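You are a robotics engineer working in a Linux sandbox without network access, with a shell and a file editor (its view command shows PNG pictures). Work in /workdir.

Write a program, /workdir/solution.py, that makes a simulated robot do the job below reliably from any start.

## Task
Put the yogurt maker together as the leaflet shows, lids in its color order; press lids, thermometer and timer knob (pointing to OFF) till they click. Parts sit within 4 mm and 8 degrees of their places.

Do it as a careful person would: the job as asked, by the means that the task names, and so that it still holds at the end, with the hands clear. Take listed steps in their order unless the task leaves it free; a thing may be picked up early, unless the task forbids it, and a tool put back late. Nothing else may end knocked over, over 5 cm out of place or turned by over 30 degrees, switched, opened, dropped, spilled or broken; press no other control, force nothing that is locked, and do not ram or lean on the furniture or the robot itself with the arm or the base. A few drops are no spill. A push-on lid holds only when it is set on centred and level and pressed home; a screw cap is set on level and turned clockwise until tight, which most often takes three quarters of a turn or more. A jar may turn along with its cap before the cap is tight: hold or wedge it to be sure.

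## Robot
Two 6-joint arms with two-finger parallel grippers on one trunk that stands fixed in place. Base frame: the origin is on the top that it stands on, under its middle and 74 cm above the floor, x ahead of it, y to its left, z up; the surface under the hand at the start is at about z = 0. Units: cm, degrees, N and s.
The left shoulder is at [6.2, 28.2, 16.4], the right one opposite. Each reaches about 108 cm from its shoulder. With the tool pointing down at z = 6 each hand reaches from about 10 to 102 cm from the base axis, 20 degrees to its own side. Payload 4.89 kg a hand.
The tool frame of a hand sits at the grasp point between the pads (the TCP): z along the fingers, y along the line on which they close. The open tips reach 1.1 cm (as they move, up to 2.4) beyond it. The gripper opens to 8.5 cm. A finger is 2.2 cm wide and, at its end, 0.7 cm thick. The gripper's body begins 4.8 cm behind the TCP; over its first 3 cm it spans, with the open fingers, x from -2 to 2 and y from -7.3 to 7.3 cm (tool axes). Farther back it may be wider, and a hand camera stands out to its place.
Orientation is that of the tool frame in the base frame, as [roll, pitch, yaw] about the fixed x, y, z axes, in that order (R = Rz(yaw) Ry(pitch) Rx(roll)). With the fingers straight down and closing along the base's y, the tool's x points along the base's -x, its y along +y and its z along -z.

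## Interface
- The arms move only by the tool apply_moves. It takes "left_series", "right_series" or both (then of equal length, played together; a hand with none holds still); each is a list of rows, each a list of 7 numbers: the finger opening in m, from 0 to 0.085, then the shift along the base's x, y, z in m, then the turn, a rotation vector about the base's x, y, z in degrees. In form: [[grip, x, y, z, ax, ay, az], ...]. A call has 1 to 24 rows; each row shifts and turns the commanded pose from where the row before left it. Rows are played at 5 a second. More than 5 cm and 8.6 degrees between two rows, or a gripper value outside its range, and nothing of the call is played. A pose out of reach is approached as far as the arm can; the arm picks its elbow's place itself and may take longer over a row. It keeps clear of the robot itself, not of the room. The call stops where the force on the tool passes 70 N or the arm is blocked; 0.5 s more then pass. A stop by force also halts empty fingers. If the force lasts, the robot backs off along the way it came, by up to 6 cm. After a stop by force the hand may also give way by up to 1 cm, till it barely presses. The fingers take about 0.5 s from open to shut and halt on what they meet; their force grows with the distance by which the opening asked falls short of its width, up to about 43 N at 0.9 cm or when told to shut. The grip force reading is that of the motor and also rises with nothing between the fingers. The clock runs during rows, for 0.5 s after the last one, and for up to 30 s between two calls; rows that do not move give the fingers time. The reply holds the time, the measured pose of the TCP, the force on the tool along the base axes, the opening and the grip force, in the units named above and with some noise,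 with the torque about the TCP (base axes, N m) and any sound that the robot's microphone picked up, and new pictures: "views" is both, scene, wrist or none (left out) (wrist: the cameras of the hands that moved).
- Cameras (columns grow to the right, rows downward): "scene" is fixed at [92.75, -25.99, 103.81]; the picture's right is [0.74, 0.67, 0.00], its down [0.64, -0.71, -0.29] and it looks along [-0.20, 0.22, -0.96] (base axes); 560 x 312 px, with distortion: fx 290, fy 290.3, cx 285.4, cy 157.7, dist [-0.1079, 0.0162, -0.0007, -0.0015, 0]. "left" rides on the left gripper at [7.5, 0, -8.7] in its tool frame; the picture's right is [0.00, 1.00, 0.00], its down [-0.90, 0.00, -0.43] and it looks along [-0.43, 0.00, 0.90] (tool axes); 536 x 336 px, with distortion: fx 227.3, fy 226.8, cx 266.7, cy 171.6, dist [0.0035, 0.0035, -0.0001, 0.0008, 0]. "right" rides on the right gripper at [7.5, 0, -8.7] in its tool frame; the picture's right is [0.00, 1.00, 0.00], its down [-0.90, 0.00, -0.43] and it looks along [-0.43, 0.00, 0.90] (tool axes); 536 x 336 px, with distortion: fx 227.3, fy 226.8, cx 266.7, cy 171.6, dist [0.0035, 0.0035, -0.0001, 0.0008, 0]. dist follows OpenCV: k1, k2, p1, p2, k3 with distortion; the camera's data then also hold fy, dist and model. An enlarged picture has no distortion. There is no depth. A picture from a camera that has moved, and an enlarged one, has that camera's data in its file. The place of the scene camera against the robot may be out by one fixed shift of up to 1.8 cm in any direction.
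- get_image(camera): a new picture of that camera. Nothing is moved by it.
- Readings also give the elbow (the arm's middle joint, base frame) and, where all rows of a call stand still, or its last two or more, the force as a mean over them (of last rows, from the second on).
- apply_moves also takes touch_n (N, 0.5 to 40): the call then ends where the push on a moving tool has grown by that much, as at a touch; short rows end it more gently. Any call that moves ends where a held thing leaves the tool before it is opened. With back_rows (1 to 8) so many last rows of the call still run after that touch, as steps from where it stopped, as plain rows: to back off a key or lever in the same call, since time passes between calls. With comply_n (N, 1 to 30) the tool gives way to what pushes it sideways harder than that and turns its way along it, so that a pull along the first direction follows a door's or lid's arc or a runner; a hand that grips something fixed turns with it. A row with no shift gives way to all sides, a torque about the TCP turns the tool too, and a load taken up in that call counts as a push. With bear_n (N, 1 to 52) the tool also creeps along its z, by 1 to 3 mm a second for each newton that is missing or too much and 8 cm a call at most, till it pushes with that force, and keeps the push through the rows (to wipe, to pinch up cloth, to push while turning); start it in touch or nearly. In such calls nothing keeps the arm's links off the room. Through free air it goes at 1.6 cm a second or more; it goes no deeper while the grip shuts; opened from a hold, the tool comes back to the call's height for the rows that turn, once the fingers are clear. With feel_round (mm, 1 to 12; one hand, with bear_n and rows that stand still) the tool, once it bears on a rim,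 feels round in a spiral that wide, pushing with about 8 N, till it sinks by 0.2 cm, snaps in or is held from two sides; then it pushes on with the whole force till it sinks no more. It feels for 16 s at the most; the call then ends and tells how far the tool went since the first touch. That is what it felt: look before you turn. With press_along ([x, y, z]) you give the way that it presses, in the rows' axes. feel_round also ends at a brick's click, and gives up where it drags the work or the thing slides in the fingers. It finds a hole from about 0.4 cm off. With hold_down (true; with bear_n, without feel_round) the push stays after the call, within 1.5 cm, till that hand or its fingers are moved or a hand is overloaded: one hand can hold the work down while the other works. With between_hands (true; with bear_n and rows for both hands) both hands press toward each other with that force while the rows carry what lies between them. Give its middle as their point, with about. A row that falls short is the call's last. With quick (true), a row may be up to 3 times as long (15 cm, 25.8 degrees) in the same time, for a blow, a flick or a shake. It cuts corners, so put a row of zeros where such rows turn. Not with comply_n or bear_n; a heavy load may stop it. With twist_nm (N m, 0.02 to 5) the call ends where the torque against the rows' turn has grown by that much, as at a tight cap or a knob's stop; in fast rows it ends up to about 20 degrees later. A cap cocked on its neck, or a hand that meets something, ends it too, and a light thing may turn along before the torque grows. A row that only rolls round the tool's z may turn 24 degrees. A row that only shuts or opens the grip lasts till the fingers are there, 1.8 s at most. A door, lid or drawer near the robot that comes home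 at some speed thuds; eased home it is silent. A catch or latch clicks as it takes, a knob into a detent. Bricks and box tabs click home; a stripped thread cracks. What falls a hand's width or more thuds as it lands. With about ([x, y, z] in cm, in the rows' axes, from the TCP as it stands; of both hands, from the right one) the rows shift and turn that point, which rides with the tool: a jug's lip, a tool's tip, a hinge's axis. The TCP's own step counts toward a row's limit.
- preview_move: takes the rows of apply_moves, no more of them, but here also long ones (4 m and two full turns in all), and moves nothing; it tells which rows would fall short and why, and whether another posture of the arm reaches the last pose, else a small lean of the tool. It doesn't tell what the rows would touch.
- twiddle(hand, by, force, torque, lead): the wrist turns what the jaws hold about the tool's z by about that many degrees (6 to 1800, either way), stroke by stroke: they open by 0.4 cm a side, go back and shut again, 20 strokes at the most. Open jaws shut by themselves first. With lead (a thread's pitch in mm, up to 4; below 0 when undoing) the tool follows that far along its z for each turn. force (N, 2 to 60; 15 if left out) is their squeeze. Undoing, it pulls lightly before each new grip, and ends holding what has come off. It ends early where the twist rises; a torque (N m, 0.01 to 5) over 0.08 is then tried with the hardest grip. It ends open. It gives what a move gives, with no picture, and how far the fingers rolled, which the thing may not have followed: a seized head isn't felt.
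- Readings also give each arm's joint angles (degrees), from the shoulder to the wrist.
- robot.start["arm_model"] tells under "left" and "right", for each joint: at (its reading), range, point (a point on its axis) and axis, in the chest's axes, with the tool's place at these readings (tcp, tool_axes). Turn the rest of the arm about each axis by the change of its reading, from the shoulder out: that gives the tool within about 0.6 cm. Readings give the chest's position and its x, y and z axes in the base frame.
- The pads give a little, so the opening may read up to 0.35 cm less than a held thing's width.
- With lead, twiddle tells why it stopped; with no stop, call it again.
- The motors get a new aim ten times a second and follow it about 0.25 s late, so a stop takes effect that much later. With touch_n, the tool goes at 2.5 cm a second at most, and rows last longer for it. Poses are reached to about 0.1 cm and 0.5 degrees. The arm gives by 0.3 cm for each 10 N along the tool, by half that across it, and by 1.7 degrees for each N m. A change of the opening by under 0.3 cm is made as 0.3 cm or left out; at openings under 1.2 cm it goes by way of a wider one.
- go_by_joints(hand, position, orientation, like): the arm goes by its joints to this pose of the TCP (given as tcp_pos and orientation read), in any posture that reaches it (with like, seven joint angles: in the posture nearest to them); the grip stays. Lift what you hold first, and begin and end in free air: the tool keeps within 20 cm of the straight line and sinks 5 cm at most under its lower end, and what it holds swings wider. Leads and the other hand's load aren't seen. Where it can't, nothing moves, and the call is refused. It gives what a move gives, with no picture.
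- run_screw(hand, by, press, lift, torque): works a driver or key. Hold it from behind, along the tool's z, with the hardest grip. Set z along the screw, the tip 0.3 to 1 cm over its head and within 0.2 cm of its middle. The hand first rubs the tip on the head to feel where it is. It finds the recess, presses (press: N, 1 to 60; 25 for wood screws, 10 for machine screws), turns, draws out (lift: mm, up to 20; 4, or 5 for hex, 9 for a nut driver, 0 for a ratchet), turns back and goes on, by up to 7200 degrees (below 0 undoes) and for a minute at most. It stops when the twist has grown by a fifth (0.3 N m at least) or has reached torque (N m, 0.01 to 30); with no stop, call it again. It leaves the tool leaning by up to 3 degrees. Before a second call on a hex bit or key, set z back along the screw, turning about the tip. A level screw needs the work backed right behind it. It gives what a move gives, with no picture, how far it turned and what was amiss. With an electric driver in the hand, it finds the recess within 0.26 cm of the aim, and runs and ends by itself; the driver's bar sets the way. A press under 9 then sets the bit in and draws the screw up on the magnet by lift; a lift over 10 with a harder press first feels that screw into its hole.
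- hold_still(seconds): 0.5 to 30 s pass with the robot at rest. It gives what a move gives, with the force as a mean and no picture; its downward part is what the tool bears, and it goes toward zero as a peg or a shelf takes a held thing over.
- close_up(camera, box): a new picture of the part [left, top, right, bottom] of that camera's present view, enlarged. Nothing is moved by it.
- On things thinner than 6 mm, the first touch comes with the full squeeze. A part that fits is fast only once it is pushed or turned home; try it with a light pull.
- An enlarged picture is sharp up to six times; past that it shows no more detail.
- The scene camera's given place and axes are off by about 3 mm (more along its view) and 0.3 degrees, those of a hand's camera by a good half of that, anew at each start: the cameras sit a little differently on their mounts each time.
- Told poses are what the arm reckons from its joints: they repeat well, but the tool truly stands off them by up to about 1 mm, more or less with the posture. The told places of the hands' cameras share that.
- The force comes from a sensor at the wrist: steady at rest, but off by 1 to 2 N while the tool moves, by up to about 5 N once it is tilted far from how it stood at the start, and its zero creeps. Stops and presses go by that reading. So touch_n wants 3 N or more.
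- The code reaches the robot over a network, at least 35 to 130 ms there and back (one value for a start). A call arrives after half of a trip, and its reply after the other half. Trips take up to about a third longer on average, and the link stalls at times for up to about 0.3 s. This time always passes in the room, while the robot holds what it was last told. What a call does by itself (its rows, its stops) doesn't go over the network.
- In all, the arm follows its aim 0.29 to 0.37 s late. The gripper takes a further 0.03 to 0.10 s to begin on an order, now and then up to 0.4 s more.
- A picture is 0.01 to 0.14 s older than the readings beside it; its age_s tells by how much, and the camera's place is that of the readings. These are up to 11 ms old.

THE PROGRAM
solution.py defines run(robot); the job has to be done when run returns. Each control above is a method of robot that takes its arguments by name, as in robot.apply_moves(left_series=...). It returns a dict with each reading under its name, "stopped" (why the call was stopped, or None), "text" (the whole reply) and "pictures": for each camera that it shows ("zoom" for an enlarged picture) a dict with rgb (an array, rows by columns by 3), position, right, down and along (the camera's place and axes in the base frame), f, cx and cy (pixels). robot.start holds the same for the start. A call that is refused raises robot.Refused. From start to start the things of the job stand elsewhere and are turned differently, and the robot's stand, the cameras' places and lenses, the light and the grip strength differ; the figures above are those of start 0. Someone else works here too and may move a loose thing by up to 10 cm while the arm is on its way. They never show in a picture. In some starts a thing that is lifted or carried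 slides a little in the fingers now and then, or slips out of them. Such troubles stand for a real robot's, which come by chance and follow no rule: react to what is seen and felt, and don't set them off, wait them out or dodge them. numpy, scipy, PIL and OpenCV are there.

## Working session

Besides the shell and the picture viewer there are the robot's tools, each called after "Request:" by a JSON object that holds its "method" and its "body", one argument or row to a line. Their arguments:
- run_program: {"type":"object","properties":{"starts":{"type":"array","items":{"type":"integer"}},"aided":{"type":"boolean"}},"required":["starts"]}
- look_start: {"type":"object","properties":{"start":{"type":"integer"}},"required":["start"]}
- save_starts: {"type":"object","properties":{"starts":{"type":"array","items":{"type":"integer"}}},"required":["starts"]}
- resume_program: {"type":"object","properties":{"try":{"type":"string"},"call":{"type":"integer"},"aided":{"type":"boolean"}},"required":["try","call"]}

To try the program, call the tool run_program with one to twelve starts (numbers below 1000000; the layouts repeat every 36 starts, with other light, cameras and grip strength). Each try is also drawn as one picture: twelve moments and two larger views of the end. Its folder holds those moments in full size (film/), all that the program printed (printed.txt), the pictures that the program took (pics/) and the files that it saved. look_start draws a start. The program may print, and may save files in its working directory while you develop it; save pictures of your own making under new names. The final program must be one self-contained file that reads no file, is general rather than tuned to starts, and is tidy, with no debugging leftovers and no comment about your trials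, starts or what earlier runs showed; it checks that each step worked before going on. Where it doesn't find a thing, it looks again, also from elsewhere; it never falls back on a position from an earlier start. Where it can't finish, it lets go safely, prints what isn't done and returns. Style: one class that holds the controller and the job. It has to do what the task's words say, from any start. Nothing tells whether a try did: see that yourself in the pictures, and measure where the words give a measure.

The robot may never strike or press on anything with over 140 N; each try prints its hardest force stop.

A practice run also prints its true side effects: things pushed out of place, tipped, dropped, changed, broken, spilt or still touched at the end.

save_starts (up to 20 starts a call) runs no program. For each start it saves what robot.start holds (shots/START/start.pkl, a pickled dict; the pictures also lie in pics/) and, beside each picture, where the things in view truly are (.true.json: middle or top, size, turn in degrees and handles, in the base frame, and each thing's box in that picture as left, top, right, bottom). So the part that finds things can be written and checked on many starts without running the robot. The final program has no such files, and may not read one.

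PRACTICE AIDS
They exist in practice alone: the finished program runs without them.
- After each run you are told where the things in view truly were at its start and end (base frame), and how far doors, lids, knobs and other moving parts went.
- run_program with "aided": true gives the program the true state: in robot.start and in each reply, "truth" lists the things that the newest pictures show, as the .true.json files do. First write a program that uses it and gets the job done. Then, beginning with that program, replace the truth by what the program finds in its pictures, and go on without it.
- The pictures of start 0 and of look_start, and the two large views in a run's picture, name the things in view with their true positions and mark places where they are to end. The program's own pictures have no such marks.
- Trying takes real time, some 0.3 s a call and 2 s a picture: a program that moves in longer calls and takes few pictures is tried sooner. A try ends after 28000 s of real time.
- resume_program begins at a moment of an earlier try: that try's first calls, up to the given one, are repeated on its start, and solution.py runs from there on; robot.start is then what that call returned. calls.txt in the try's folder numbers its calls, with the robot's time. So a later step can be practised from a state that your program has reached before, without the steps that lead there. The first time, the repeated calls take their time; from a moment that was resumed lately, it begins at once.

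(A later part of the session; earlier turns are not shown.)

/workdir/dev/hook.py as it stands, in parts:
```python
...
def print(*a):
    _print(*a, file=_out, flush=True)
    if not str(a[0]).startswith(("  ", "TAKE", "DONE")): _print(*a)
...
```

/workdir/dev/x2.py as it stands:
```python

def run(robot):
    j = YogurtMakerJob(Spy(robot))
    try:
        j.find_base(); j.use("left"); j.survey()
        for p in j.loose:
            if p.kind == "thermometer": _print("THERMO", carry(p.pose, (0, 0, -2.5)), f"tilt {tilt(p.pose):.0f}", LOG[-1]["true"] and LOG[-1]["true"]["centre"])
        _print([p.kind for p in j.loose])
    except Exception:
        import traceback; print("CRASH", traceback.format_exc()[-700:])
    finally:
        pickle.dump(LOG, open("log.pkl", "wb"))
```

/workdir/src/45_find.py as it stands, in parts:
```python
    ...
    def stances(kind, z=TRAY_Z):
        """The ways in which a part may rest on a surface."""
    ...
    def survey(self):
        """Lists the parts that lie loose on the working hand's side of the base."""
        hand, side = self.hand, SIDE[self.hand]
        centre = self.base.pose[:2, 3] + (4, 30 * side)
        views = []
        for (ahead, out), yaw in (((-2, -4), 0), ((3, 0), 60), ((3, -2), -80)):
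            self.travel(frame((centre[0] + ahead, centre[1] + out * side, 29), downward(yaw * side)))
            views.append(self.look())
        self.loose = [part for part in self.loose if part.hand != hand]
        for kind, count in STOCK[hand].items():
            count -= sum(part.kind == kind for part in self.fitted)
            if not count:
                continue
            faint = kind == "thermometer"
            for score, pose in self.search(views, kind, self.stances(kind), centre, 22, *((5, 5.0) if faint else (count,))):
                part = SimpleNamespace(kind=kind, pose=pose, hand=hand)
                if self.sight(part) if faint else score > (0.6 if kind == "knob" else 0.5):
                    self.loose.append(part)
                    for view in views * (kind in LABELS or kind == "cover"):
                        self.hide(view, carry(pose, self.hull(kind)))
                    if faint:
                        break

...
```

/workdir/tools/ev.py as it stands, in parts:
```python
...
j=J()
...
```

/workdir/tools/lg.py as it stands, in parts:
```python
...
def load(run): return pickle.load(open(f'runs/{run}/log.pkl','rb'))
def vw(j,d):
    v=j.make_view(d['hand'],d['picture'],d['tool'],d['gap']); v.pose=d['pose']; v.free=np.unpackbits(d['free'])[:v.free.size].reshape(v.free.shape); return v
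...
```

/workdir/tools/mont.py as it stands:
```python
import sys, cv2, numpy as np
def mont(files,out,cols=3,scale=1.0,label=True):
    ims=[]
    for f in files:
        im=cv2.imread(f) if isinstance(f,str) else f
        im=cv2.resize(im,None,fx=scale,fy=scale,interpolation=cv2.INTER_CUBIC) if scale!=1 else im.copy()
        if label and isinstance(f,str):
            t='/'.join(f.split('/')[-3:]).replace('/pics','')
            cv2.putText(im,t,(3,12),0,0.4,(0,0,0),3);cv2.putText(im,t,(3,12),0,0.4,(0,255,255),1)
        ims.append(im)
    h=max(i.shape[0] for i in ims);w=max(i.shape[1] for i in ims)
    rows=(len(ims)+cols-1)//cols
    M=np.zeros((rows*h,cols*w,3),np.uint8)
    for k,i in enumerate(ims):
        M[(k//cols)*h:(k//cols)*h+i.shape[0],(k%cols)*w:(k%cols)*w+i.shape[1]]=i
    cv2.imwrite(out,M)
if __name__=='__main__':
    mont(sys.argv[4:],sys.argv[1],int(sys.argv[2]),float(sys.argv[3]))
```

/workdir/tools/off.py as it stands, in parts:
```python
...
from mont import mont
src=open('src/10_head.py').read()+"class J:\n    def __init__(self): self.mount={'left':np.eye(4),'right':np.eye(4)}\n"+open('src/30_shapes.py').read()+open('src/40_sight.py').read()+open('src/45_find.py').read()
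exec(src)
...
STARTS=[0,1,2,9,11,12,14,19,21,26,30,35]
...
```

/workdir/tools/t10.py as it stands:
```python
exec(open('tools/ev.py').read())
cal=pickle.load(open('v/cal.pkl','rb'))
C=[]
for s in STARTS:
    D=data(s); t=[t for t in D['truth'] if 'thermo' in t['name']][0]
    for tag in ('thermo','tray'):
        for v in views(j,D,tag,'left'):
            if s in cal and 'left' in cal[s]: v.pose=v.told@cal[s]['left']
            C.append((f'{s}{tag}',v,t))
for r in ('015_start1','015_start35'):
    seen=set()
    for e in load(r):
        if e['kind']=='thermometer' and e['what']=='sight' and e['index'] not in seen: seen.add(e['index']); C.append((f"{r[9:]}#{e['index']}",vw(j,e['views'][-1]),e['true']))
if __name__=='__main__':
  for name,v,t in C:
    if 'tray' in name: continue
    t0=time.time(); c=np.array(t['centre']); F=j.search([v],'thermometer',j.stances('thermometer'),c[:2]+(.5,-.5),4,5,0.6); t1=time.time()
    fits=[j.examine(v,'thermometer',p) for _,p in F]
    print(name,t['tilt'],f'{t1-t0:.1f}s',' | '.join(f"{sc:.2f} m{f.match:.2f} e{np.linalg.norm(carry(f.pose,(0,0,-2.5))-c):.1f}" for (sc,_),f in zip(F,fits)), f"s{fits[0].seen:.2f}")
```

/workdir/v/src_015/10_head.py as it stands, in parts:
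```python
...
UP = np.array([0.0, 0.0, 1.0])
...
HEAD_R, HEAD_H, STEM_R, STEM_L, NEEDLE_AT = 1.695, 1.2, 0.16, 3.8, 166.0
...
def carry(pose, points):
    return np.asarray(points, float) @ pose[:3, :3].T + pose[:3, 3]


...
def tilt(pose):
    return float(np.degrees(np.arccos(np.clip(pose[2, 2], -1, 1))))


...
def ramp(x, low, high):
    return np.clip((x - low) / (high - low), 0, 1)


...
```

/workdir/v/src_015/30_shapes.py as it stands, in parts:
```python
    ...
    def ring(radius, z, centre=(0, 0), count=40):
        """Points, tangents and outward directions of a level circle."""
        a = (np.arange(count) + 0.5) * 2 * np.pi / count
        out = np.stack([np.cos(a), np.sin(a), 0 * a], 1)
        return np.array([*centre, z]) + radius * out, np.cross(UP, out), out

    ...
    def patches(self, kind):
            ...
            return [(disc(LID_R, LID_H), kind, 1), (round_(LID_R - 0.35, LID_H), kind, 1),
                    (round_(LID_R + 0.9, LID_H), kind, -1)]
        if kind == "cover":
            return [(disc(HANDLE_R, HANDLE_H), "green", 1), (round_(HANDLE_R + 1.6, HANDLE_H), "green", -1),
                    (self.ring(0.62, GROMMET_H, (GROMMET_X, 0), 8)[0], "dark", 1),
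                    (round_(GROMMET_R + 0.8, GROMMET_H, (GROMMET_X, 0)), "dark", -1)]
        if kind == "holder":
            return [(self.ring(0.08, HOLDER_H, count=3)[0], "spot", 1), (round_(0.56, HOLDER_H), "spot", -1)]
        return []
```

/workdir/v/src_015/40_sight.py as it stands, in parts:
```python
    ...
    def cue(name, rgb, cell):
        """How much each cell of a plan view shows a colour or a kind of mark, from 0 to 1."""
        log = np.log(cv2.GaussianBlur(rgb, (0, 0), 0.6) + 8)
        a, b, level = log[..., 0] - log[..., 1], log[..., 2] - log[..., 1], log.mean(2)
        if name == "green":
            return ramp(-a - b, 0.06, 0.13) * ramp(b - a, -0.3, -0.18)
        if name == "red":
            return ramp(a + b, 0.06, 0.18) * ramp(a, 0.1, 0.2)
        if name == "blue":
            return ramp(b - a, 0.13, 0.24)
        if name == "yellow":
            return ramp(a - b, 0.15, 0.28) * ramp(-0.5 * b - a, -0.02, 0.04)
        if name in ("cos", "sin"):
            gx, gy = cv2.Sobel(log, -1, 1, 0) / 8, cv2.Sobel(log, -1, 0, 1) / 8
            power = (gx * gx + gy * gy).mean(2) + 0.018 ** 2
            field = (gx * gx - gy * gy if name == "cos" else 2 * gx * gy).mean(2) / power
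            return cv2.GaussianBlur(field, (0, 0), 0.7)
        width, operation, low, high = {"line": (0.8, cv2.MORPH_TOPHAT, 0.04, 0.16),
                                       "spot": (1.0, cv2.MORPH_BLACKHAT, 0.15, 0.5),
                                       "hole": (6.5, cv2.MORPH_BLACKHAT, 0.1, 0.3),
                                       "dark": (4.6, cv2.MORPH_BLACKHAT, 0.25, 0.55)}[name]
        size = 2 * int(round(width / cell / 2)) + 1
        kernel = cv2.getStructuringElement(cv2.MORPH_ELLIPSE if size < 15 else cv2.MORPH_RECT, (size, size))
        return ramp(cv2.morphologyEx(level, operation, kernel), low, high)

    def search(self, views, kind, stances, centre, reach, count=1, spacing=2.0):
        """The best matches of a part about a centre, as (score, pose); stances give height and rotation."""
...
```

Request:
{"method": "run_program", "body": {
  "starts": [0,2,9,12,19,35],
  "aided": true
}}

```text
start 0: the program ran to its end; ended at 82 s after 33 calls; force stops 0; side effects: none; picture: runs/020_start0/film.png
truly, at the start (base frame, cm): yogurt maker base middle [62.0, -0.7, 2.9], turned 91.0 degrees; jar rack middle [53.8, -31.2, 2.8], turned 94.0 degrees; yogurt jar middle [74.7, -37.5, 3.9], turned 94.0 degrees; yogurt jar middle [66.9, -38.1, 3.9], turned 94.0 degrees; yogurt jar middle [74.2, -29.6, 3.9], turned 94.0 degrees; yogurt jar middle [66.3, -30.2, 3.9], turned 94.0 degrees; yogurt jar middle [73.6, -21.8, 3.9], turned 94.0 degrees; yogurt jar middle [65.7, -22.3, 3.9], turned 94.0 degrees; clear cover middle [54.1, 28.4, 4.4], turned 87.0 degrees; red jar lid middle [66.9, 26.6, 1.1], turned 87.0 degrees; red jar lid middle [75.2, 34.1, 1.1], turned 87.0 degrees; yellow jar lid middle [74.3, 18.2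, 1.1], turned 87.0 degrees; yellow jar lid middle [67.4, 34.6, 1.1], turned 87.0 degrees; blue jar lid middle [74.7, 26.2, 1.1], turned 87.0 degrees; blue jar lid middle [66.5, 18.6, 1.1], turned 87.0 degrees; dial thermometer middle [77.7, 39.6, 2.2], turned -92.0 degrees
truly, at the end (base frame, cm): yogurt maker base middle [62.0, -0.7, 2.9], turned 91.0 degrees; jar rack middle [53.8, -31.2, 2.8], turned 94.0 degrees; yogurt jar middle [74.7, -37.5, 3.9], turned 94.0 degrees; yogurt jar middle [66.9, -38.1, 3.9], turned 94.0 degrees; yogurt jar middle [74.2, -29.6, 3.9], turned 94.0 degrees; yogurt jar middle [66.3, -30.2, 3.9], turned 94.0 degrees; yogurt jar middle [73.6, -21.8, 3.9], turned 94.0 degrees; yogurt jar middle [65.7, -22.3, 3.9], turned 94.0 degrees; clear cover middle [54.1, 28.4, 4.4], turned 87.0 degrees; red jar lid middle [66.9, 26.6, 1.1], turned 87.0 degrees; red jar lid middle [75.2, 34.1, 1.1], turned 87.0 degrees; yellow jar lid middle [74.3, 18.2, 1.1], turned 87.0 degrees; yellow jar lid middle [67.4, 34.6, 1.1], turned 87.0 degrees; blue jar lid middle [74.7, 26.2, 1.1], turned 87.0 degrees; blue jar lid middle [66.5, 18.6, 1.1], turned 87.0 degrees; dial thermometer middle [77.7, 39.6, 2.2], turned -92.0 degrees
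THERMO [77.73 39.55  2.19] tilt 90 None
['cover', 'red', 'red', 'yellow', 'yellow', 'blue', 'blue', 'thermometer', 'holder']

start 2: the program ran to its end; ended at 99 s after 40 calls; force stops 0; side effects: none; picture: runs/020_start2/film.png
truly, at the start (base frame, cm): yogurt maker base middle [57.5, -5.7, 2.9], turned 86.0 degrees; jar rack middle [49.5, -33.6, 2.8], turned 85.0 degrees; yogurt jar middle [69.2, -43.0, 3.9], turned 85.0 degrees; yogurt jar middle [61.3, -42.4, 3.9], turned 85.0 degrees; yogurt jar middle [69.9, -35.1, 3.9], turned 85.0 degrees; yogurt jar middle [62.0, -34.5, 3.9], turned 85.0 degrees; yogurt jar middle [70.5, -27.3, 3.9], turned 85.0 degrees; yogurt jar middle [61.7, -27.5, 3.9], turned 23.0 degrees; clear cover middle [49.9, 22.7, 4.4], turned 91.0 degrees; red jar lid middle [62.8, 22.0, 1.1], turned 91.0 degrees; red jar lid middle [70.4, 30.2, 1.1], turned 91.0 degrees; yellow jar lid middle [70.8, 14.2, 1.1], turned 91.0 degrees; yellow jar lid middle [62.6, 30.0, 1.1], turned 91.0 degrees; blue jar lid middle [70.6, 22.2, 1.1], turned 91.0 degrees; blue jar lid middle [63.0, 14.0, 1.1], turned 91.0 degrees; dial thermometer middle [68.5, 36.4, 2.2], turned 107.0 degrees
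truly, at the end (base frame, cm): yogurt maker base middle [57.5, -5.7, 2.9], turned 86.0 degrees; jar rack middle [49.5, -33.6, 2.8], turned 85.0 degrees; yogurt jar middle [69.2, -43.0, 3.9], turned 85.0 degrees; yogurt jar middle [61.3, -42.4, 3.9], turned 85.0 degrees; yogurt jar middle [69.9, -35.1, 3.9], turned 85.0 degrees; yogurt jar middle [62.0, -34.5, 3.9], turned 85.0 degrees; yogurt jar middle [70.5, -27.3, 3.9], turned 85.0 degrees; yogurt jar middle [61.7, -27.5, 3.9], turned 23.0 degrees; clear cover middle [49.9, 22.7, 4.4], turned 91.0 degrees; red jar lid middle [62.8, 22.0, 1.1], turned 91.0 degrees; red jar lid middle [70.4, 30.2, 1.1], turned 91.0 degrees; yellow jar lid middle [70.8, 14.2, 1.1], turned 91.0 degrees; yellow jar lid middle [62.6, 30.0, 1.1], turned 91.0 degrees; blue jar lid middle [70.6, 22.2, 1.1], turned 91.0 degrees; blue jar lid middle [63.0, 14.0, 1.1], turned 91.0 degrees; dial thermometer middle [68.5, 36.4, 2.2], turned 107.0 degrees
NOT SIGHTED thermometer c33
THERMO [68.48 36.42  2.19] tilt 90 None
['cover', 'red', 'red', 'yellow', 'yellow', 'blue', 'blue', 'thermometer', 'holder']

start 9: the program ran to its end; ended at 82 s after 33 calls; force stops 0; side effects: none; picture: runs/020_start9/film.png
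truly, at the start (base frame, cm): yogurt maker base middle [57.3, 3.6, 2.9], turned 84.0 degrees; jar rack middle [44.3, -23.5, 2.8], turned 90.0 degrees; yogurt jar middle [64.0, -30.5, 3.9], turned 142.0 degrees; yogurt jar middle [56.8, -31.3, 3.9], turned 90.0 degrees; yogurt jar middle [64.7, -23.4, 3.9], turned 90.0 degrees; yogurt jar middle [56.8, -23.4, 3.9], turned 90.0 degrees; yogurt jar middle [66.3, -14.5, 3.9], turned -134.0 degrees; yogurt jar middle [56.8, -15.5, 3.9], turned 90.0 degrees; clear cover middle [44.3, 32.0, 4.4], turned 90.0 degrees; red jar lid middle [57.2, 31.0, 1.1], turned 90.0 degrees; red jar lid middle [65.0, 39.0, 1.1], turned 90.0 degrees; yellow jar lid middle [65.0, 23.0, 1.1], turned 90.0 degrees; yellow jar lid middle [57.2, 39.0, 1.1], turned 90.0 degrees; blue jar lid middle [65.0, 31.0, 1.1], turned 90.0 degrees; blue jar lid middle [57.2, 23.0, 1.1], turned 90.0 degrees; dial thermometer middle [64.7, 46.2, 2.2], turned -157.0 degrees
truly, at the end (base frame, cm): yogurt maker base middle [57.3, 3.6, 2.9], turned 84.0 degrees; jar rack middle [44.3, -23.5, 2.8], turned 90.0 degrees; yogurt jar middle [64.0, -30.5, 3.9], turned 142.0 degrees; yogurt jar middle [56.8, -31.3, 3.9], turned 90.0 degrees; yogurt jar middle [64.7, -23.4, 3.9], turned 90.0 degrees; yogurt jar middle [56.8, -23.4, 3.9], turned 90.0 degrees; yogurt jar middle [66.3, -14.5, 3.9], turned -134.0 degrees; yogurt jar middle [56.8, -15.5, 3.9], turned 90.0 degrees; clear cover middle [44.3, 32.0, 4.4], turned 90.0 degrees; red jar lid middle [57.2, 31.0, 1.1], turned 90.0 degrees; red jar lid middle [65.0, 39.0, 1.1], turned 90.0 degrees; yellow jar lid middle [65.0, 23.0, 1.1], turned 90.0 degrees; yellow jar lid middle [57.2, 39.0, 1.1], turned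 90.0 degrees; blue jar lid middle [65.0, 31.0, 1.1], turned 90.0 degrees; blue jar lid middle [57.2, 23.0, 1.1], turned 90.0 degrees; dial thermometer middle [64.7, 46.2, 2.2], turned -157.0 degrees
THERMO [64.72 46.31  2.19] tilt 90 None
['cover', 'red', 'red', 'yellow', 'yellow', 'blue', 'blue', 'thermometer', 'holder']

start 12: the program ran to its end; ended at 132 s after 54 calls; force stops 0; side effects: none; picture: runs/020_start12/film.png
truly, at the start (base frame, cm): yogurt maker base middle [65.9, -11.9, 2.9], turned 93.0 degrees; jar rack middle [53.9, -40.7, 2.8], turned 93.0 degrees; yogurt jar middle [74.6, -47.6, 3.9], turned 93.0 degrees; yogurt jar middle [66.7, -47.9, 3.9], turned 93.0 degrees; yogurt jar middle [74.3, -39.7, 3.9], turned 93.0 degrees; yogurt jar middle [66.4, -40.0, 3.9], turned 93.0 degrees; yogurt jar middle [73.9, -31.8, 3.9], turned 93.0 degrees; yogurt jar middle [66.0, -32.2, 3.9], turned 93.0 degrees; clear cover middle [54.3, 17.8, 4.4], turned 88.0 degrees; red jar lid middle [67.1, 16.5, 1.1], turned 88.0 degrees; red jar lid middle [75.1, 24.3, 1.1], turned 88.0 degrees; yellow jar lid middle [74.7, 8.3, 1.1], turned 88.0 degrees; yellow jar lid middle [67.3, 24.5, 1.1], turned 88.0 degrees; blue jar lid middle [74.9, 16.3, 1.1], turned 88.0 degrees; blue jar lid middle [66.9, 8.5, 1.1], turned 88.0 degrees; dial thermometer middle [74.9, 30.9, 2.2], turned 154.0 degrees
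truly, at the end (base frame, cm): yogurt maker base middle [65.9, -11.9, 2.9], turned 93.0 degrees; jar rack middle [53.9, -40.7, 2.8], turned 93.0 degrees; yogurt jar middle [74.6, -47.6, 3.9], turned 93.0 degrees; yogurt jar middle [66.7, -47.9, 3.9], turned 93.0 degrees; yogurt jar middle [74.3, -39.7, 3.9], turned 93.0 degrees; yogurt jar middle [66.4, -40.0, 3.9], turned 93.0 degrees; yogurt jar middle [73.9, -31.8, 3.9], turned 93.0 degrees; yogurt jar middle [66.0, -32.2, 3.9], turned 93.0 degrees; clear cover middle [54.3, 17.8, 4.4], turned 88.0 degrees; red jar lid middle [67.1, 16.5, 1.1], turned 88.0 degrees; red jar lid middle [75.1, 24.3, 1.1], turned 88.0 degrees; yellow jar lid middle [74.7, 8.3, 1.1], turned 88.0 degrees; yellow jar lid middle [67.3, 24.5, 1.1], turned 88.0 degrees; blue jar lid middle [74.9, 16.3, 1.1], turned 88.0 degrees; blue jar lid middle [66.9, 8.5, 1.1], turned 88.0 degrees; dial thermometer middle [74.9, 30.9, 2.2], turned 154.0 degrees
NOT SIGHTED thermometer c33
NOT SIGHTED thermometer c40
NOT SIGHTED thermometer c47
THERMO [74.92 30.91  2.19] tilt 90 None
['cover', 'red', 'red', 'yellow', 'yellow', 'blue', 'blue', 'thermometer']

start 19: the program ran to its end; ended at 82 s after 33 calls; force stops 0; side effects: none; picture: runs/020_start19/film.png
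truly, at the start (base frame, cm): yogurt maker base middle [54.0, 4.0, 2.9], turned 90.0 degrees; jar rack middle [43.7, -23.9, 2.8], turned 91.0 degrees; yogurt jar middle [64.1, -31.5, 3.9], turned 91.0 degrees; yogurt jar middle [56.2, -31.6, 3.9], turned 91.0 degrees; yogurt jar middle [64.1, -23.6, 3.9], turned 91.0 degrees; yogurt jar middle [56.2, -23.7, 3.9], turned 91.0 degrees; yogurt jar middle [64.0, -15.7, 3.9], turned 91.0 degrees; yogurt jar middle [56.1, -15.8, 3.9], turned 91.0 degrees; clear cover middle [44.3, 32.0, 4.4], turned 90.0 degrees; red jar lid middle [57.2, 31.0, 1.1], turned 90.0 degrees; red jar lid middle [65.0, 39.0, 1.1], turned 90.0 degrees; yellow jar lid middle [65.0, 23.0, 1.1], turned 90.0 degrees; yellow jar lid middle [57.2, 39.0, 1.1], turned 90.0 degrees; blue jar lid middle [65.0, 31.0, 1.1], turned 90.0 degrees; blue jar lid middle [57.2, 23.0, 1.1], turned 90.0 degrees; dial thermometer middle [67.9, 45.0, 2.2], turned -74.0 degrees
truly, at the end (base frame, cm): yogurt maker base middle [54.0, 4.0, 2.9], turned 90.0 degrees; jar rack middle [43.7, -23.9, 2.8], turned 91.0 degrees; yogurt jar middle [64.1, -31.5, 3.9], turned 91.0 degrees; yogurt jar middle [56.2, -31.6, 3.9], turned 91.0 degrees; yogurt jar middle [64.1, -23.6, 3.9], turned 91.0 degrees; yogurt jar middle [56.2, -23.7, 3.9], turned 91.0 degrees; yogurt jar middle [64.0, -15.7, 3.9], turned 91.0 degrees; yogurt jar middle [56.1, -15.8, 3.9], turned 91.0 degrees; clear cover middle [44.3, 32.0, 4.4], turned 90.0 degrees; red jar lid middle [57.2, 31.0, 1.1], turned 90.0 degrees; red jar lid middle [65.0, 39.0, 1.1], turned 90.0 degrees; yellow jar lid middle [65.0, 23.0, 1.1], turned 90.0 degrees; yellow jar lid middle [57.2, 39.0, 1.1], turned 90.0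 degrees; blue jar lid middle [65.0, 31.0, 1.1], turned 90.0 degrees; blue jar lid middle [57.2, 23.0, 1.1], turned 90.0 degrees; dial thermometer middle [67.9, 45.0, 2.2], turned -74.0 degrees
THERMO [68.   44.98  2.19] tilt 90 None
['cover', 'red', 'red', 'yellow', 'yellow', 'blue', 'blue', 'thermometer', 'holder']

start 35: the program ran to its end; ended at 129 s after 53 calls; force stops 0; side effects: none; picture: runs/020_start35/film.png
truly, at the start (base frame, cm): yogurt maker base middle [62.1, -1.1, 2.9], turned -6.0 degrees; jar rack middle [54.9, -28.5, 2.8], turned 83.0 degrees; yogurt jar middle [74.2, -38.6, 3.9], turned 83.0 degrees; yogurt jar middle [66.4, -37.6, 3.9], turned 83.0 degrees; yogurt jar middle [75.1, -30.7, 3.9], turned 83.0 degrees; yogurt jar middle [67.3, -29.8, 3.9], turned 83.0 degrees; yogurt jar middle [76.0, -22.9, 3.9], turned 83.0 degrees; yogurt jar middle [68.2, -22.0, 3.9], turned 83.0 degrees; clear cover middle [54.6, 26.8, 4.4], turned 92.0 degrees; red jar lid middle [67.6, 26.2, 1.1], turned 92.0 degrees; red jar lid middle [75.1, 34.5, 1.1], turned 92.0 degrees; yellow jar lid middle [75.7, 18.5, 1.1], turned 92.0 degrees; yellow jar lid middle [67.3, 34.2, 1.1], turned 92.0 degrees; blue jar lid middle [75.4, 26.5, 1.1], turned 92.0 degrees; blue jar lid middle [67.9, 18.2, 1.1], turned 92.0 degrees; dial thermometer middle [75.9, 46.3, 3.0], turned 165.0 degrees
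truly, at the end (base frame, cm): yogurt maker base middle [62.1, -1.1, 2.9], turned -6.0 degrees; jar rack middle [54.9, -28.5, 2.8], turned 83.0 degrees; yogurt jar middle [74.2, -38.6, 3.9], turned 83.0 degrees; yogurt jar middle [66.4, -37.6, 3.9], turned 83.0 degrees; yogurt jar middle [75.1, -30.7, 3.9], turned 83.0 degrees; yogurt jar middle [67.3, -29.8, 3.9], turned 83.0 degrees; yogurt jar middle [76.0, -22.9, 3.9], turned 83.0 degrees; yogurt jar middle [68.2, -22.0, 3.9], turned 83.0 degrees; clear cover middle [54.6, 26.8, 4.4], turned 92.0 degrees; red jar lid middle [67.6, 26.2, 1.1], turned 92.0 degrees; red jar lid middle [75.1, 34.5, 1.1], turned 92.0 degrees; yellow jar lid middle [75.7, 18.5, 1.1], turned 92.0 degrees; yellow jar lid middle [67.3, 34.2, 1.1], turned 92.0 degrees; blue jar lid middle [75.4, 26.5, 1.1], turned 92.0 degrees; blue jar lid middle [67.9, 18.2, 1.1], turned 92.0 degrees; dial thermometer middle [75.9, 46.3, 3.0], turned 165.0 degrees
THERMO [76.   46.33  3.05] tilt 145 None
['cover', 'red', 'red', 'yellow', 'yellow', 'blue', 'blue', 'thermometer', 'holder']
```

```bash
cd /workdir && for s in 0 2 9 12 19 35; do echo == $s; grep -h "search-survey \(thermo\|holder\)" runs/020_start$s/log.txt | awk '{print $4,$6,$7,$8,$9,$(NF-1),$(NF-2)}' | cut -c1-70 | tr '\n' ';'; echo; grep -h " sight " runs/020_start$s/log.txt | grep -o "m0\.[0-9]*\|m1.00" | tr '\n' ' '; echo; done; ls runs/020_start12/pics | tr '\n' ' '; python3 tools/mont.py v/a.png 3 1 $(ls runs/020_start12/pics/*left.png | tail -3)
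```

```text
== 0
thermometer [75.9 40.52 1. ] truetilt -43.0;thermometer [76.15 15.52 1. ] truetilt 167.0;thermometer [81.15 38.64 2.2 ] truetilt 77.0;thermometer [78.15 30.14 2.2 ] truetilt 84.5;thermometer [77.52 20.89 2.2 ] truetilt 84.5;holder [72.9 41.02 0.5 ] m0.88 0.0;
m0.68 m0.35 m0.43 m0.33 m0.74 
== 2
thermometer [72.9 11.93 1. ] truetilt -17.0;thermometer [67.78 35.93 1. ] truetilt 118.0;thermometer [59.65 10.68 2.55] yaw truetilt 163.0;thermometer [73.9 18.43 2.2 ] truetilt -114.5;thermometer [73.78 26.3 2.2 ] truetilt -114.5;holder [67.53 36.93 0.5 ] m0.61 0.0;
m0.39 m0.33 m0.27 m0.30 m0.35 m0.56 m0.22 m0.32 m0.29 m0.61 
== 9
thermometer [67.09 47.04 1. ] truetilt 52.0;thermometer [67.59 20.67 1. ] truetilt -113.0;thermometer [68.21 35.04 2.2 ] truetilt 149.5;thermometer [68.71 25.67 2.2 ] truetilt 149.5;thermometer [68.59 41.17 2.2 ] truetilt 142.0;holder [62.34 45.79 0.5 ] m0.80 0.0;
m0.63 m0.30 m0.25 m0.26 m0.65 
== 12
thermometer [76.86 5.83 1. ] truetilt -79.0;thermometer [78.36 10.83 2.2 ] truetilt -161.5;thermometer [77.98 20.33 2.2 ] truetilt -161.5;thermometer [77.73 32.08 1. ] truetilt 26.0;thermometer [78.61 26.46 2.2 ] truetilt -161.5;holder [72.61 31.08 0.5 ] m0.32 0.0;
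m0.30 m0.37 m0.29 m0.28 m0.38 m0.35 m0.34 m0.32 m0.26 m0.36 m0.32 m0.31 m0.26 m0.31 m0.39 m0.56 m0.31 m0.28 m0.35 m0.57 
== 19
thermometer [67.58 46.46 1. ] truetilt -106.0;thermometer [67.08 20.34 1. ] truetilt 149.0;thermometer [61.83 46.21 1. ] truetilt -61.0;thermometer [68.33 34.84 2.2 ] truetilt 66.5;thermometer [68.45 25.71 2.2 ] truetilt 66.5;holder [62.33 45.71 0.5 ] m0.88 0.0;
m0.71 m0.30 m0.31 m0.39 m0.68 
== 35
thermometer [72.04 41.93 1. ] truetilt 45.0;thermometer [78.04 16.06 1. ] truetilt -75.0;thermometer [78.29 42.43 2.2 ] truetilt -172.5;thermometer [78.42 37.06 2.2 ] truetilt -172.5;thermometer [79.17 21.06 2.2 ] truetilt -172.5;holder [72.17 41.18 0.5 ] m0.87 0.0;
m0.74 m0.32 m0.26 m0.20 m0.78 
000_left.json 000_left.png 000_right.json 000_right.png 000_scene.json 000_scene.png 002_left.json 002_left.png 004_right.json 004_right.png 008_left.json 008_left.png 011_left.json 011_left.png 015_left.json 015_left.png 019_right.json 019_right.png 022_right.json 022_right.png 026_right.json 026_right.png 030_left.json 030_left.png 033_left.json 033_left.png 035_left.json 035_left.png 038_zoom.json 038_zoom.png 040_zoom.json 040_zoom.png 043_zoom.json 043_zoom.png 047_zoom.json 047_zoom.png 050_zoom.json 050_zoom.png 052_zoom.json 052_zoom.png 056_zoom.json 056_zoom.png 059_zoom.json 059_zoom.png 061_zoom.json 061_zoom.png 065_zoom.json 065_zoom.png 067_zoom.json 067_zoom.png 070_zoom.json 070_zoom.png 
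```

View /workdir/v/a.png

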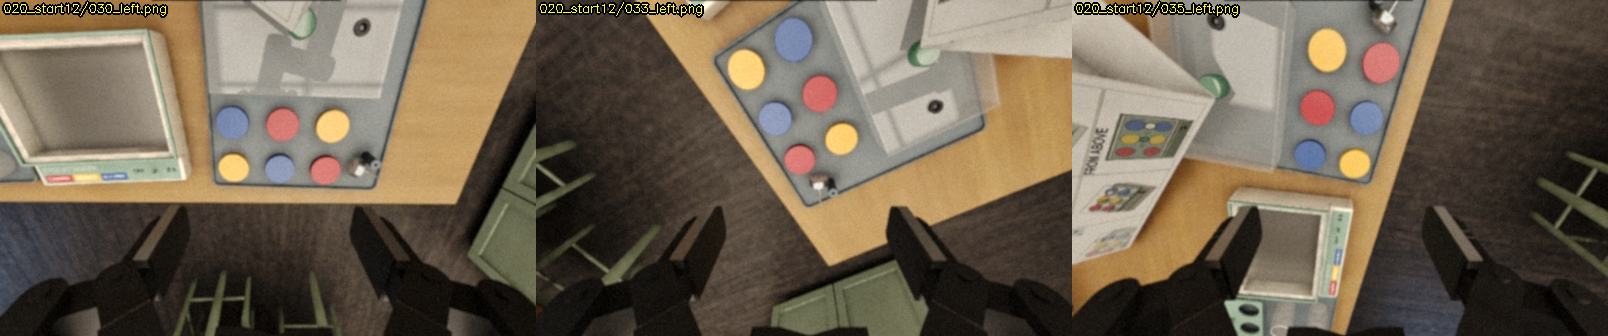

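```bash
cd /workdir && cat tools/lg.py | head -30; python3 - <<'E'
p='src/30_shapes.py'; s=open(p).read()
s=s.replace('''        return []
''','''        return [(np.concatenate([self.ring(0.9, -HEAD_H / 2, count=6)[0], [-2 * UP]]), "busy", 1)]
''')
open(p,'w').write(s)
p='src/40_sight.py'; s=open(p).read()
s=s.replace('''        if name in ("cos", "sin"):
            gx''','''        if name == "busy":
            return ramp(np.sqrt(np.abs(cv2.cornerMinEigenVal(level, int(1.6 / cell)))), 0.0, BUSY)
        if name in ("cos", "sin"):
            gx''')
open(p,'w').write(s)
E
cat > tools/t14.py <<'E'
exec(open('tools/t10.py').read().split("if __name__")[0])
TR={0:(77.7,39.6,2.2),2:(68.5,36.4,2.2),9:(64.7,46.2,2.2),12:(74.9,30.9,2.2),19:(67.9,45,2.2),35:(75.9,46.3,3)}
for BUSY in map(float,sys.argv[1:]):
  for s,c in TR.items():
    c=np.array(c); L=load(f'020_start{s}'); e=[e for e in L if e['what']=='search-survey' and e['kind']=='thermometer'][0]
    V=[vw(j,v) for v in e['views']]; b=[x for x in L if x['kind']=='base'][-1]['pose']
    F=j.search(V,'thermometer',j.stances('thermometer'),b[:2,3]+(4,30),22,4,5.0)
    print(BUSY,s,' '.join(f"{sc:.2f}/e{np.linalg.norm(carry(p,(0,0,-2.5))-c):.1f}/{tilt(p):.0f}" for sc,p in F))
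  for s in STARTS:
    V=[v for n,v,t in C if n==f'{s}thermo']; t=[t for n,v,t in C if n==f'{s}thermo'][0]; c=np.array(t['centre'])
    F=j.search(V,'thermometer',j.stances('thermometer'),c[:2]+(2.5,-1.5),6,3,1.0)
    print('  near',s,' '.join(f"{sc:.2f}/e{np.linalg.norm(carry(p,(0,0,-2.5))-c):.1f}/{tilt(p):.0f}" for sc,p in F))
E
python3 tools/t14.py 0.1 0.25
```

```text
exec(open('tools/off.py').read())
def load(run): return pickle.load(open(f'runs/{run}/log.pkl','rb'))
def vw(j,d):
    v=j.make_view(d['hand'],d['picture'],d['tool'],d['gap']); v.pose=d['pose']; v.free=np.unpackbits(d['free'])[:v.free.size].reshape(v.free.shape); return v
def sheet(run,sel,out='v/a.png',cols=3,scale=0.6,S=2):
    j=J(); ims=[]
    for e in load(run) if isinstance(run,str) else sum((load(r) for r in run),[]):
        if sel(e):
            v=vw(j,e['views'][-1]); im=draw(j,v,e['kind'],e['pose'],S=S); cv2.putText(im,f"#{e['index']} {e['what']} {e['kind']} {e['match']:.2f}",(5,28),0,0.9,(0,255,255),2); ims.append(im)
    mont(ims,out,cols,scale); print(len(ims))
if __name__=='__main__' and len(sys.argv)>2:
    idx=[int(a) for a in sys.argv[2:]]; sheet(sys.argv[1],lambda e:e['index'] in idx)
0.1 0 0.61/e4.2/68 0.57/e1.7/68 0.29/e28.5/90 0.27/e23.0/145
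0.1 2 0.62/e0.7/90 0.21/e5.2/68 0.17/e42.2/90 0.13/e23.3/145
0.1 9 0.64/e0.3/90 0.43/e0.5/90 0.23/e24.6/145 0.18/e33.9/68
0.1 12 0.63/e2.1/145 0.18/e33.6/68 0.16/e31.0/68 0.15/e23.9/145
0.1 19 0.64/e0.8/68 0.54/e4.6/68 0.26/e30.4/0 0.25/e23.3/145
0.1 35 0.61/e5.5/145 0.46/e3.4/68 0.27/e36.6/0 0.19/e29.0/145
  near 0 0.74/e0.0/90 0.63/e2.8/145 0.62/e0.2/90
  near 1 0.75/e0.1/90 0.62/e2.7/68 0.62/e4.2/145
  near 2 0.73/e0.1/90 0.65/e0.9/68 0.62/e1.9/180
  near 9 0.77/e0.1/90 0.63/e0.2/90 0.60/e1.8/145
  near 11 0.73/e0.0/90 0.64/e1.8/180 0.60/e0.4/90
  near 12 0.77/e0.1/90 0.67/e2.1/180 0.64/e2.9/68
  near 14 0.75/e0.1/90 0.64/e2.7/68 0.63/e2.3/90
  near 19 0.74/e0.0/90 0.64/e1.5/180 0.60/e0.8/90
  near 21 0.76/e0.1/90 0.61/e1.2/145 0.59/e3.3/68
  near 26 0.75/e0.1/90 0.65/e1.2/90 0.61/e1.6/68
  near 30 0.74/e0.0/90 0.65/e1.8/180 0.63/e0.3/90
  near 35 0.55/e6.2/180 0.51/e7.5/68 0.49/e2.6/90
0.25 0 0.44/e3.6/68 0.22/e1.0/90 0.11/e20.0/145 0.11/e12.4/145
0.25 2 0.36/e0.5/90 0.10/e13.2/145 0.10/e6.5/145 0.09/e21.3/145
0.25 9 0.17/e0.3/90 0.12/e0.7/90 0.09/e18.7/180 0.09/e16.8/180
0.25 12 0.32/e1.2/68 0.10/e6.1/145 0.09/e21.2/145 0.09/e13.6/145
0.25 19 0.48/e4.2/68 0.28/e1.5/90 0.10/e5.2/145 0.10/e13.0/145
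0.25 35 0.38/e6.4/90 0.11/e39.8/68 0.09/e26.1/145 0.09/e10.7/145
  near 0 0.45/e0.0/90 0.39/e1.1/90 0.34/e2.5/145
  near 1 0.48/e0.1/90 0.41/e4.2/145 0.41/e5.8/68
  near 2 0.48/e1.1/68 0.43/e1.5/68 0.42/e2.5/90
  near 9 0.49/e0.3/90 0.36/e1.0/68 0.34/e2.9/90
  near 11 0.46/e0.1/90 0.40/e5.3/90 0.39/e6.6/68
  near 12 0.48/e0.1/90 0.43/e2.9/145 0.42/e1.9/68
  near 14 0.57/e0.0/90 0.50/e2.8/68 0.41/e2.6/145
  near 19 0.45/e1.3/90 0.41/e1.4/90 0.40/e1.4/90
  near 21 0.42/e0.2/90 0.36/e7.2/68 0.35/e7.2/68
  near 26 0.43/e1.3/90 0.42/e1.1/90 0.38/e1.4/90
  near 30 0.49/e0.2/90 0.49/e4.4/68 0.48/e3.0/90
  near 35 0.22/e8.1/68 0.21/e8.1/68 0.10/e7.6/90
```

```bash
cd /workdir && python3 tools/t14.py 0.04 0.06 | grep -v "near \(1\|9\|11\|14\|19\|21\|26\) "
```

```text
0.04 0 0.69/e2.9/145 0.59/e22.4/90 0.56/e24.4/68 0.49/e19.0/68
0.04 2 0.70/e2.4/145 0.54/e23.4/90 0.41/e5.0/68 0.37/e27.3/68
0.04 9 0.69/e2.4/145 0.62/e2.4/68 0.61/e24.2/90 0.48/e21.8/68
0.04 12 0.65/e2.4/145 0.54/e23.6/90 0.50/e26.3/68 0.49/e31.0/68
0.04 19 0.76/e2.4/145 0.65/e4.2/68 0.59/e22.7/90 0.49/e29.9/68
0.04 35 0.66/e6.7/145 0.63/e4.4/90 0.59/e28.4/90 0.47/e20.7/68
  near 0 0.74/e0.0/90 0.68/e0.1/90 0.64/e2.8/145
  near 2 0.73/e0.1/90 0.68/e2.0/180 0.65/e4.0/90
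  near 12 0.77/e0.1/90 0.68/e2.1/180 0.66/e4.0/90
  near 30 0.74/e0.0/90 0.69/e1.9/180 0.65/e1.0/68
  near 35 0.81/e0.1/145 0.66/e5.9/180 0.65/e1.2/145
0.06 0 0.69/e0.0/90 0.46/e24.5/90 0.44/e0.5/90 0.37/e29.9/0
0.06 2 0.69/e1.9/145 0.36/e4.9/68 0.32/e23.4/90 0.24/e32.9/68
0.06 9 0.69/e1.5/145 0.58/e2.3/68 0.47/e26.0/90 0.34/e32.6/0
0.06 12 0.65/e2.4/145 0.39/e31.0/68 0.35/e23.7/90 0.28/e38.3/90
0.06 19 0.73/e2.5/145 0.65/e4.2/68 0.45/e30.4/0 0.43/e24.9/68
0.06 35 0.63/e6.7/145 0.58/e2.9/68 0.42/e28.6/68 0.32/e39.8/68
  near 0 0.74/e0.0/90 0.66/e0.2/90 0.64/e2.8/145
  near 2 0.73/e0.1/90 0.67/e1.9/180 0.64/e4.0/90
  near 12 0.77/e0.1/90 0.68/e2.1/180 0.65/e4.0/90
  near 30 0.74/e0.0/90 0.68/e1.9/180 0.64/e1.0/68
  near 35 0.71/e0.1/145 0.63/e5.8/180 0.61/e2.6/90
```

```bash
cd /workdir && sed -i 's/0.0, BUSY)/0.0, 0.055)/' src/40_sight.py && sed -i 's/if self.sight(part) if faint else score > (0.6 if kind == "knob" else 0.5):/if self.sight(part) if faint else score > {"knob": 0.6, "holder": 0.3}.get(kind, 0.5):/' src/45_find.py && ./build.sh
```

```text
1183 solution.py
```

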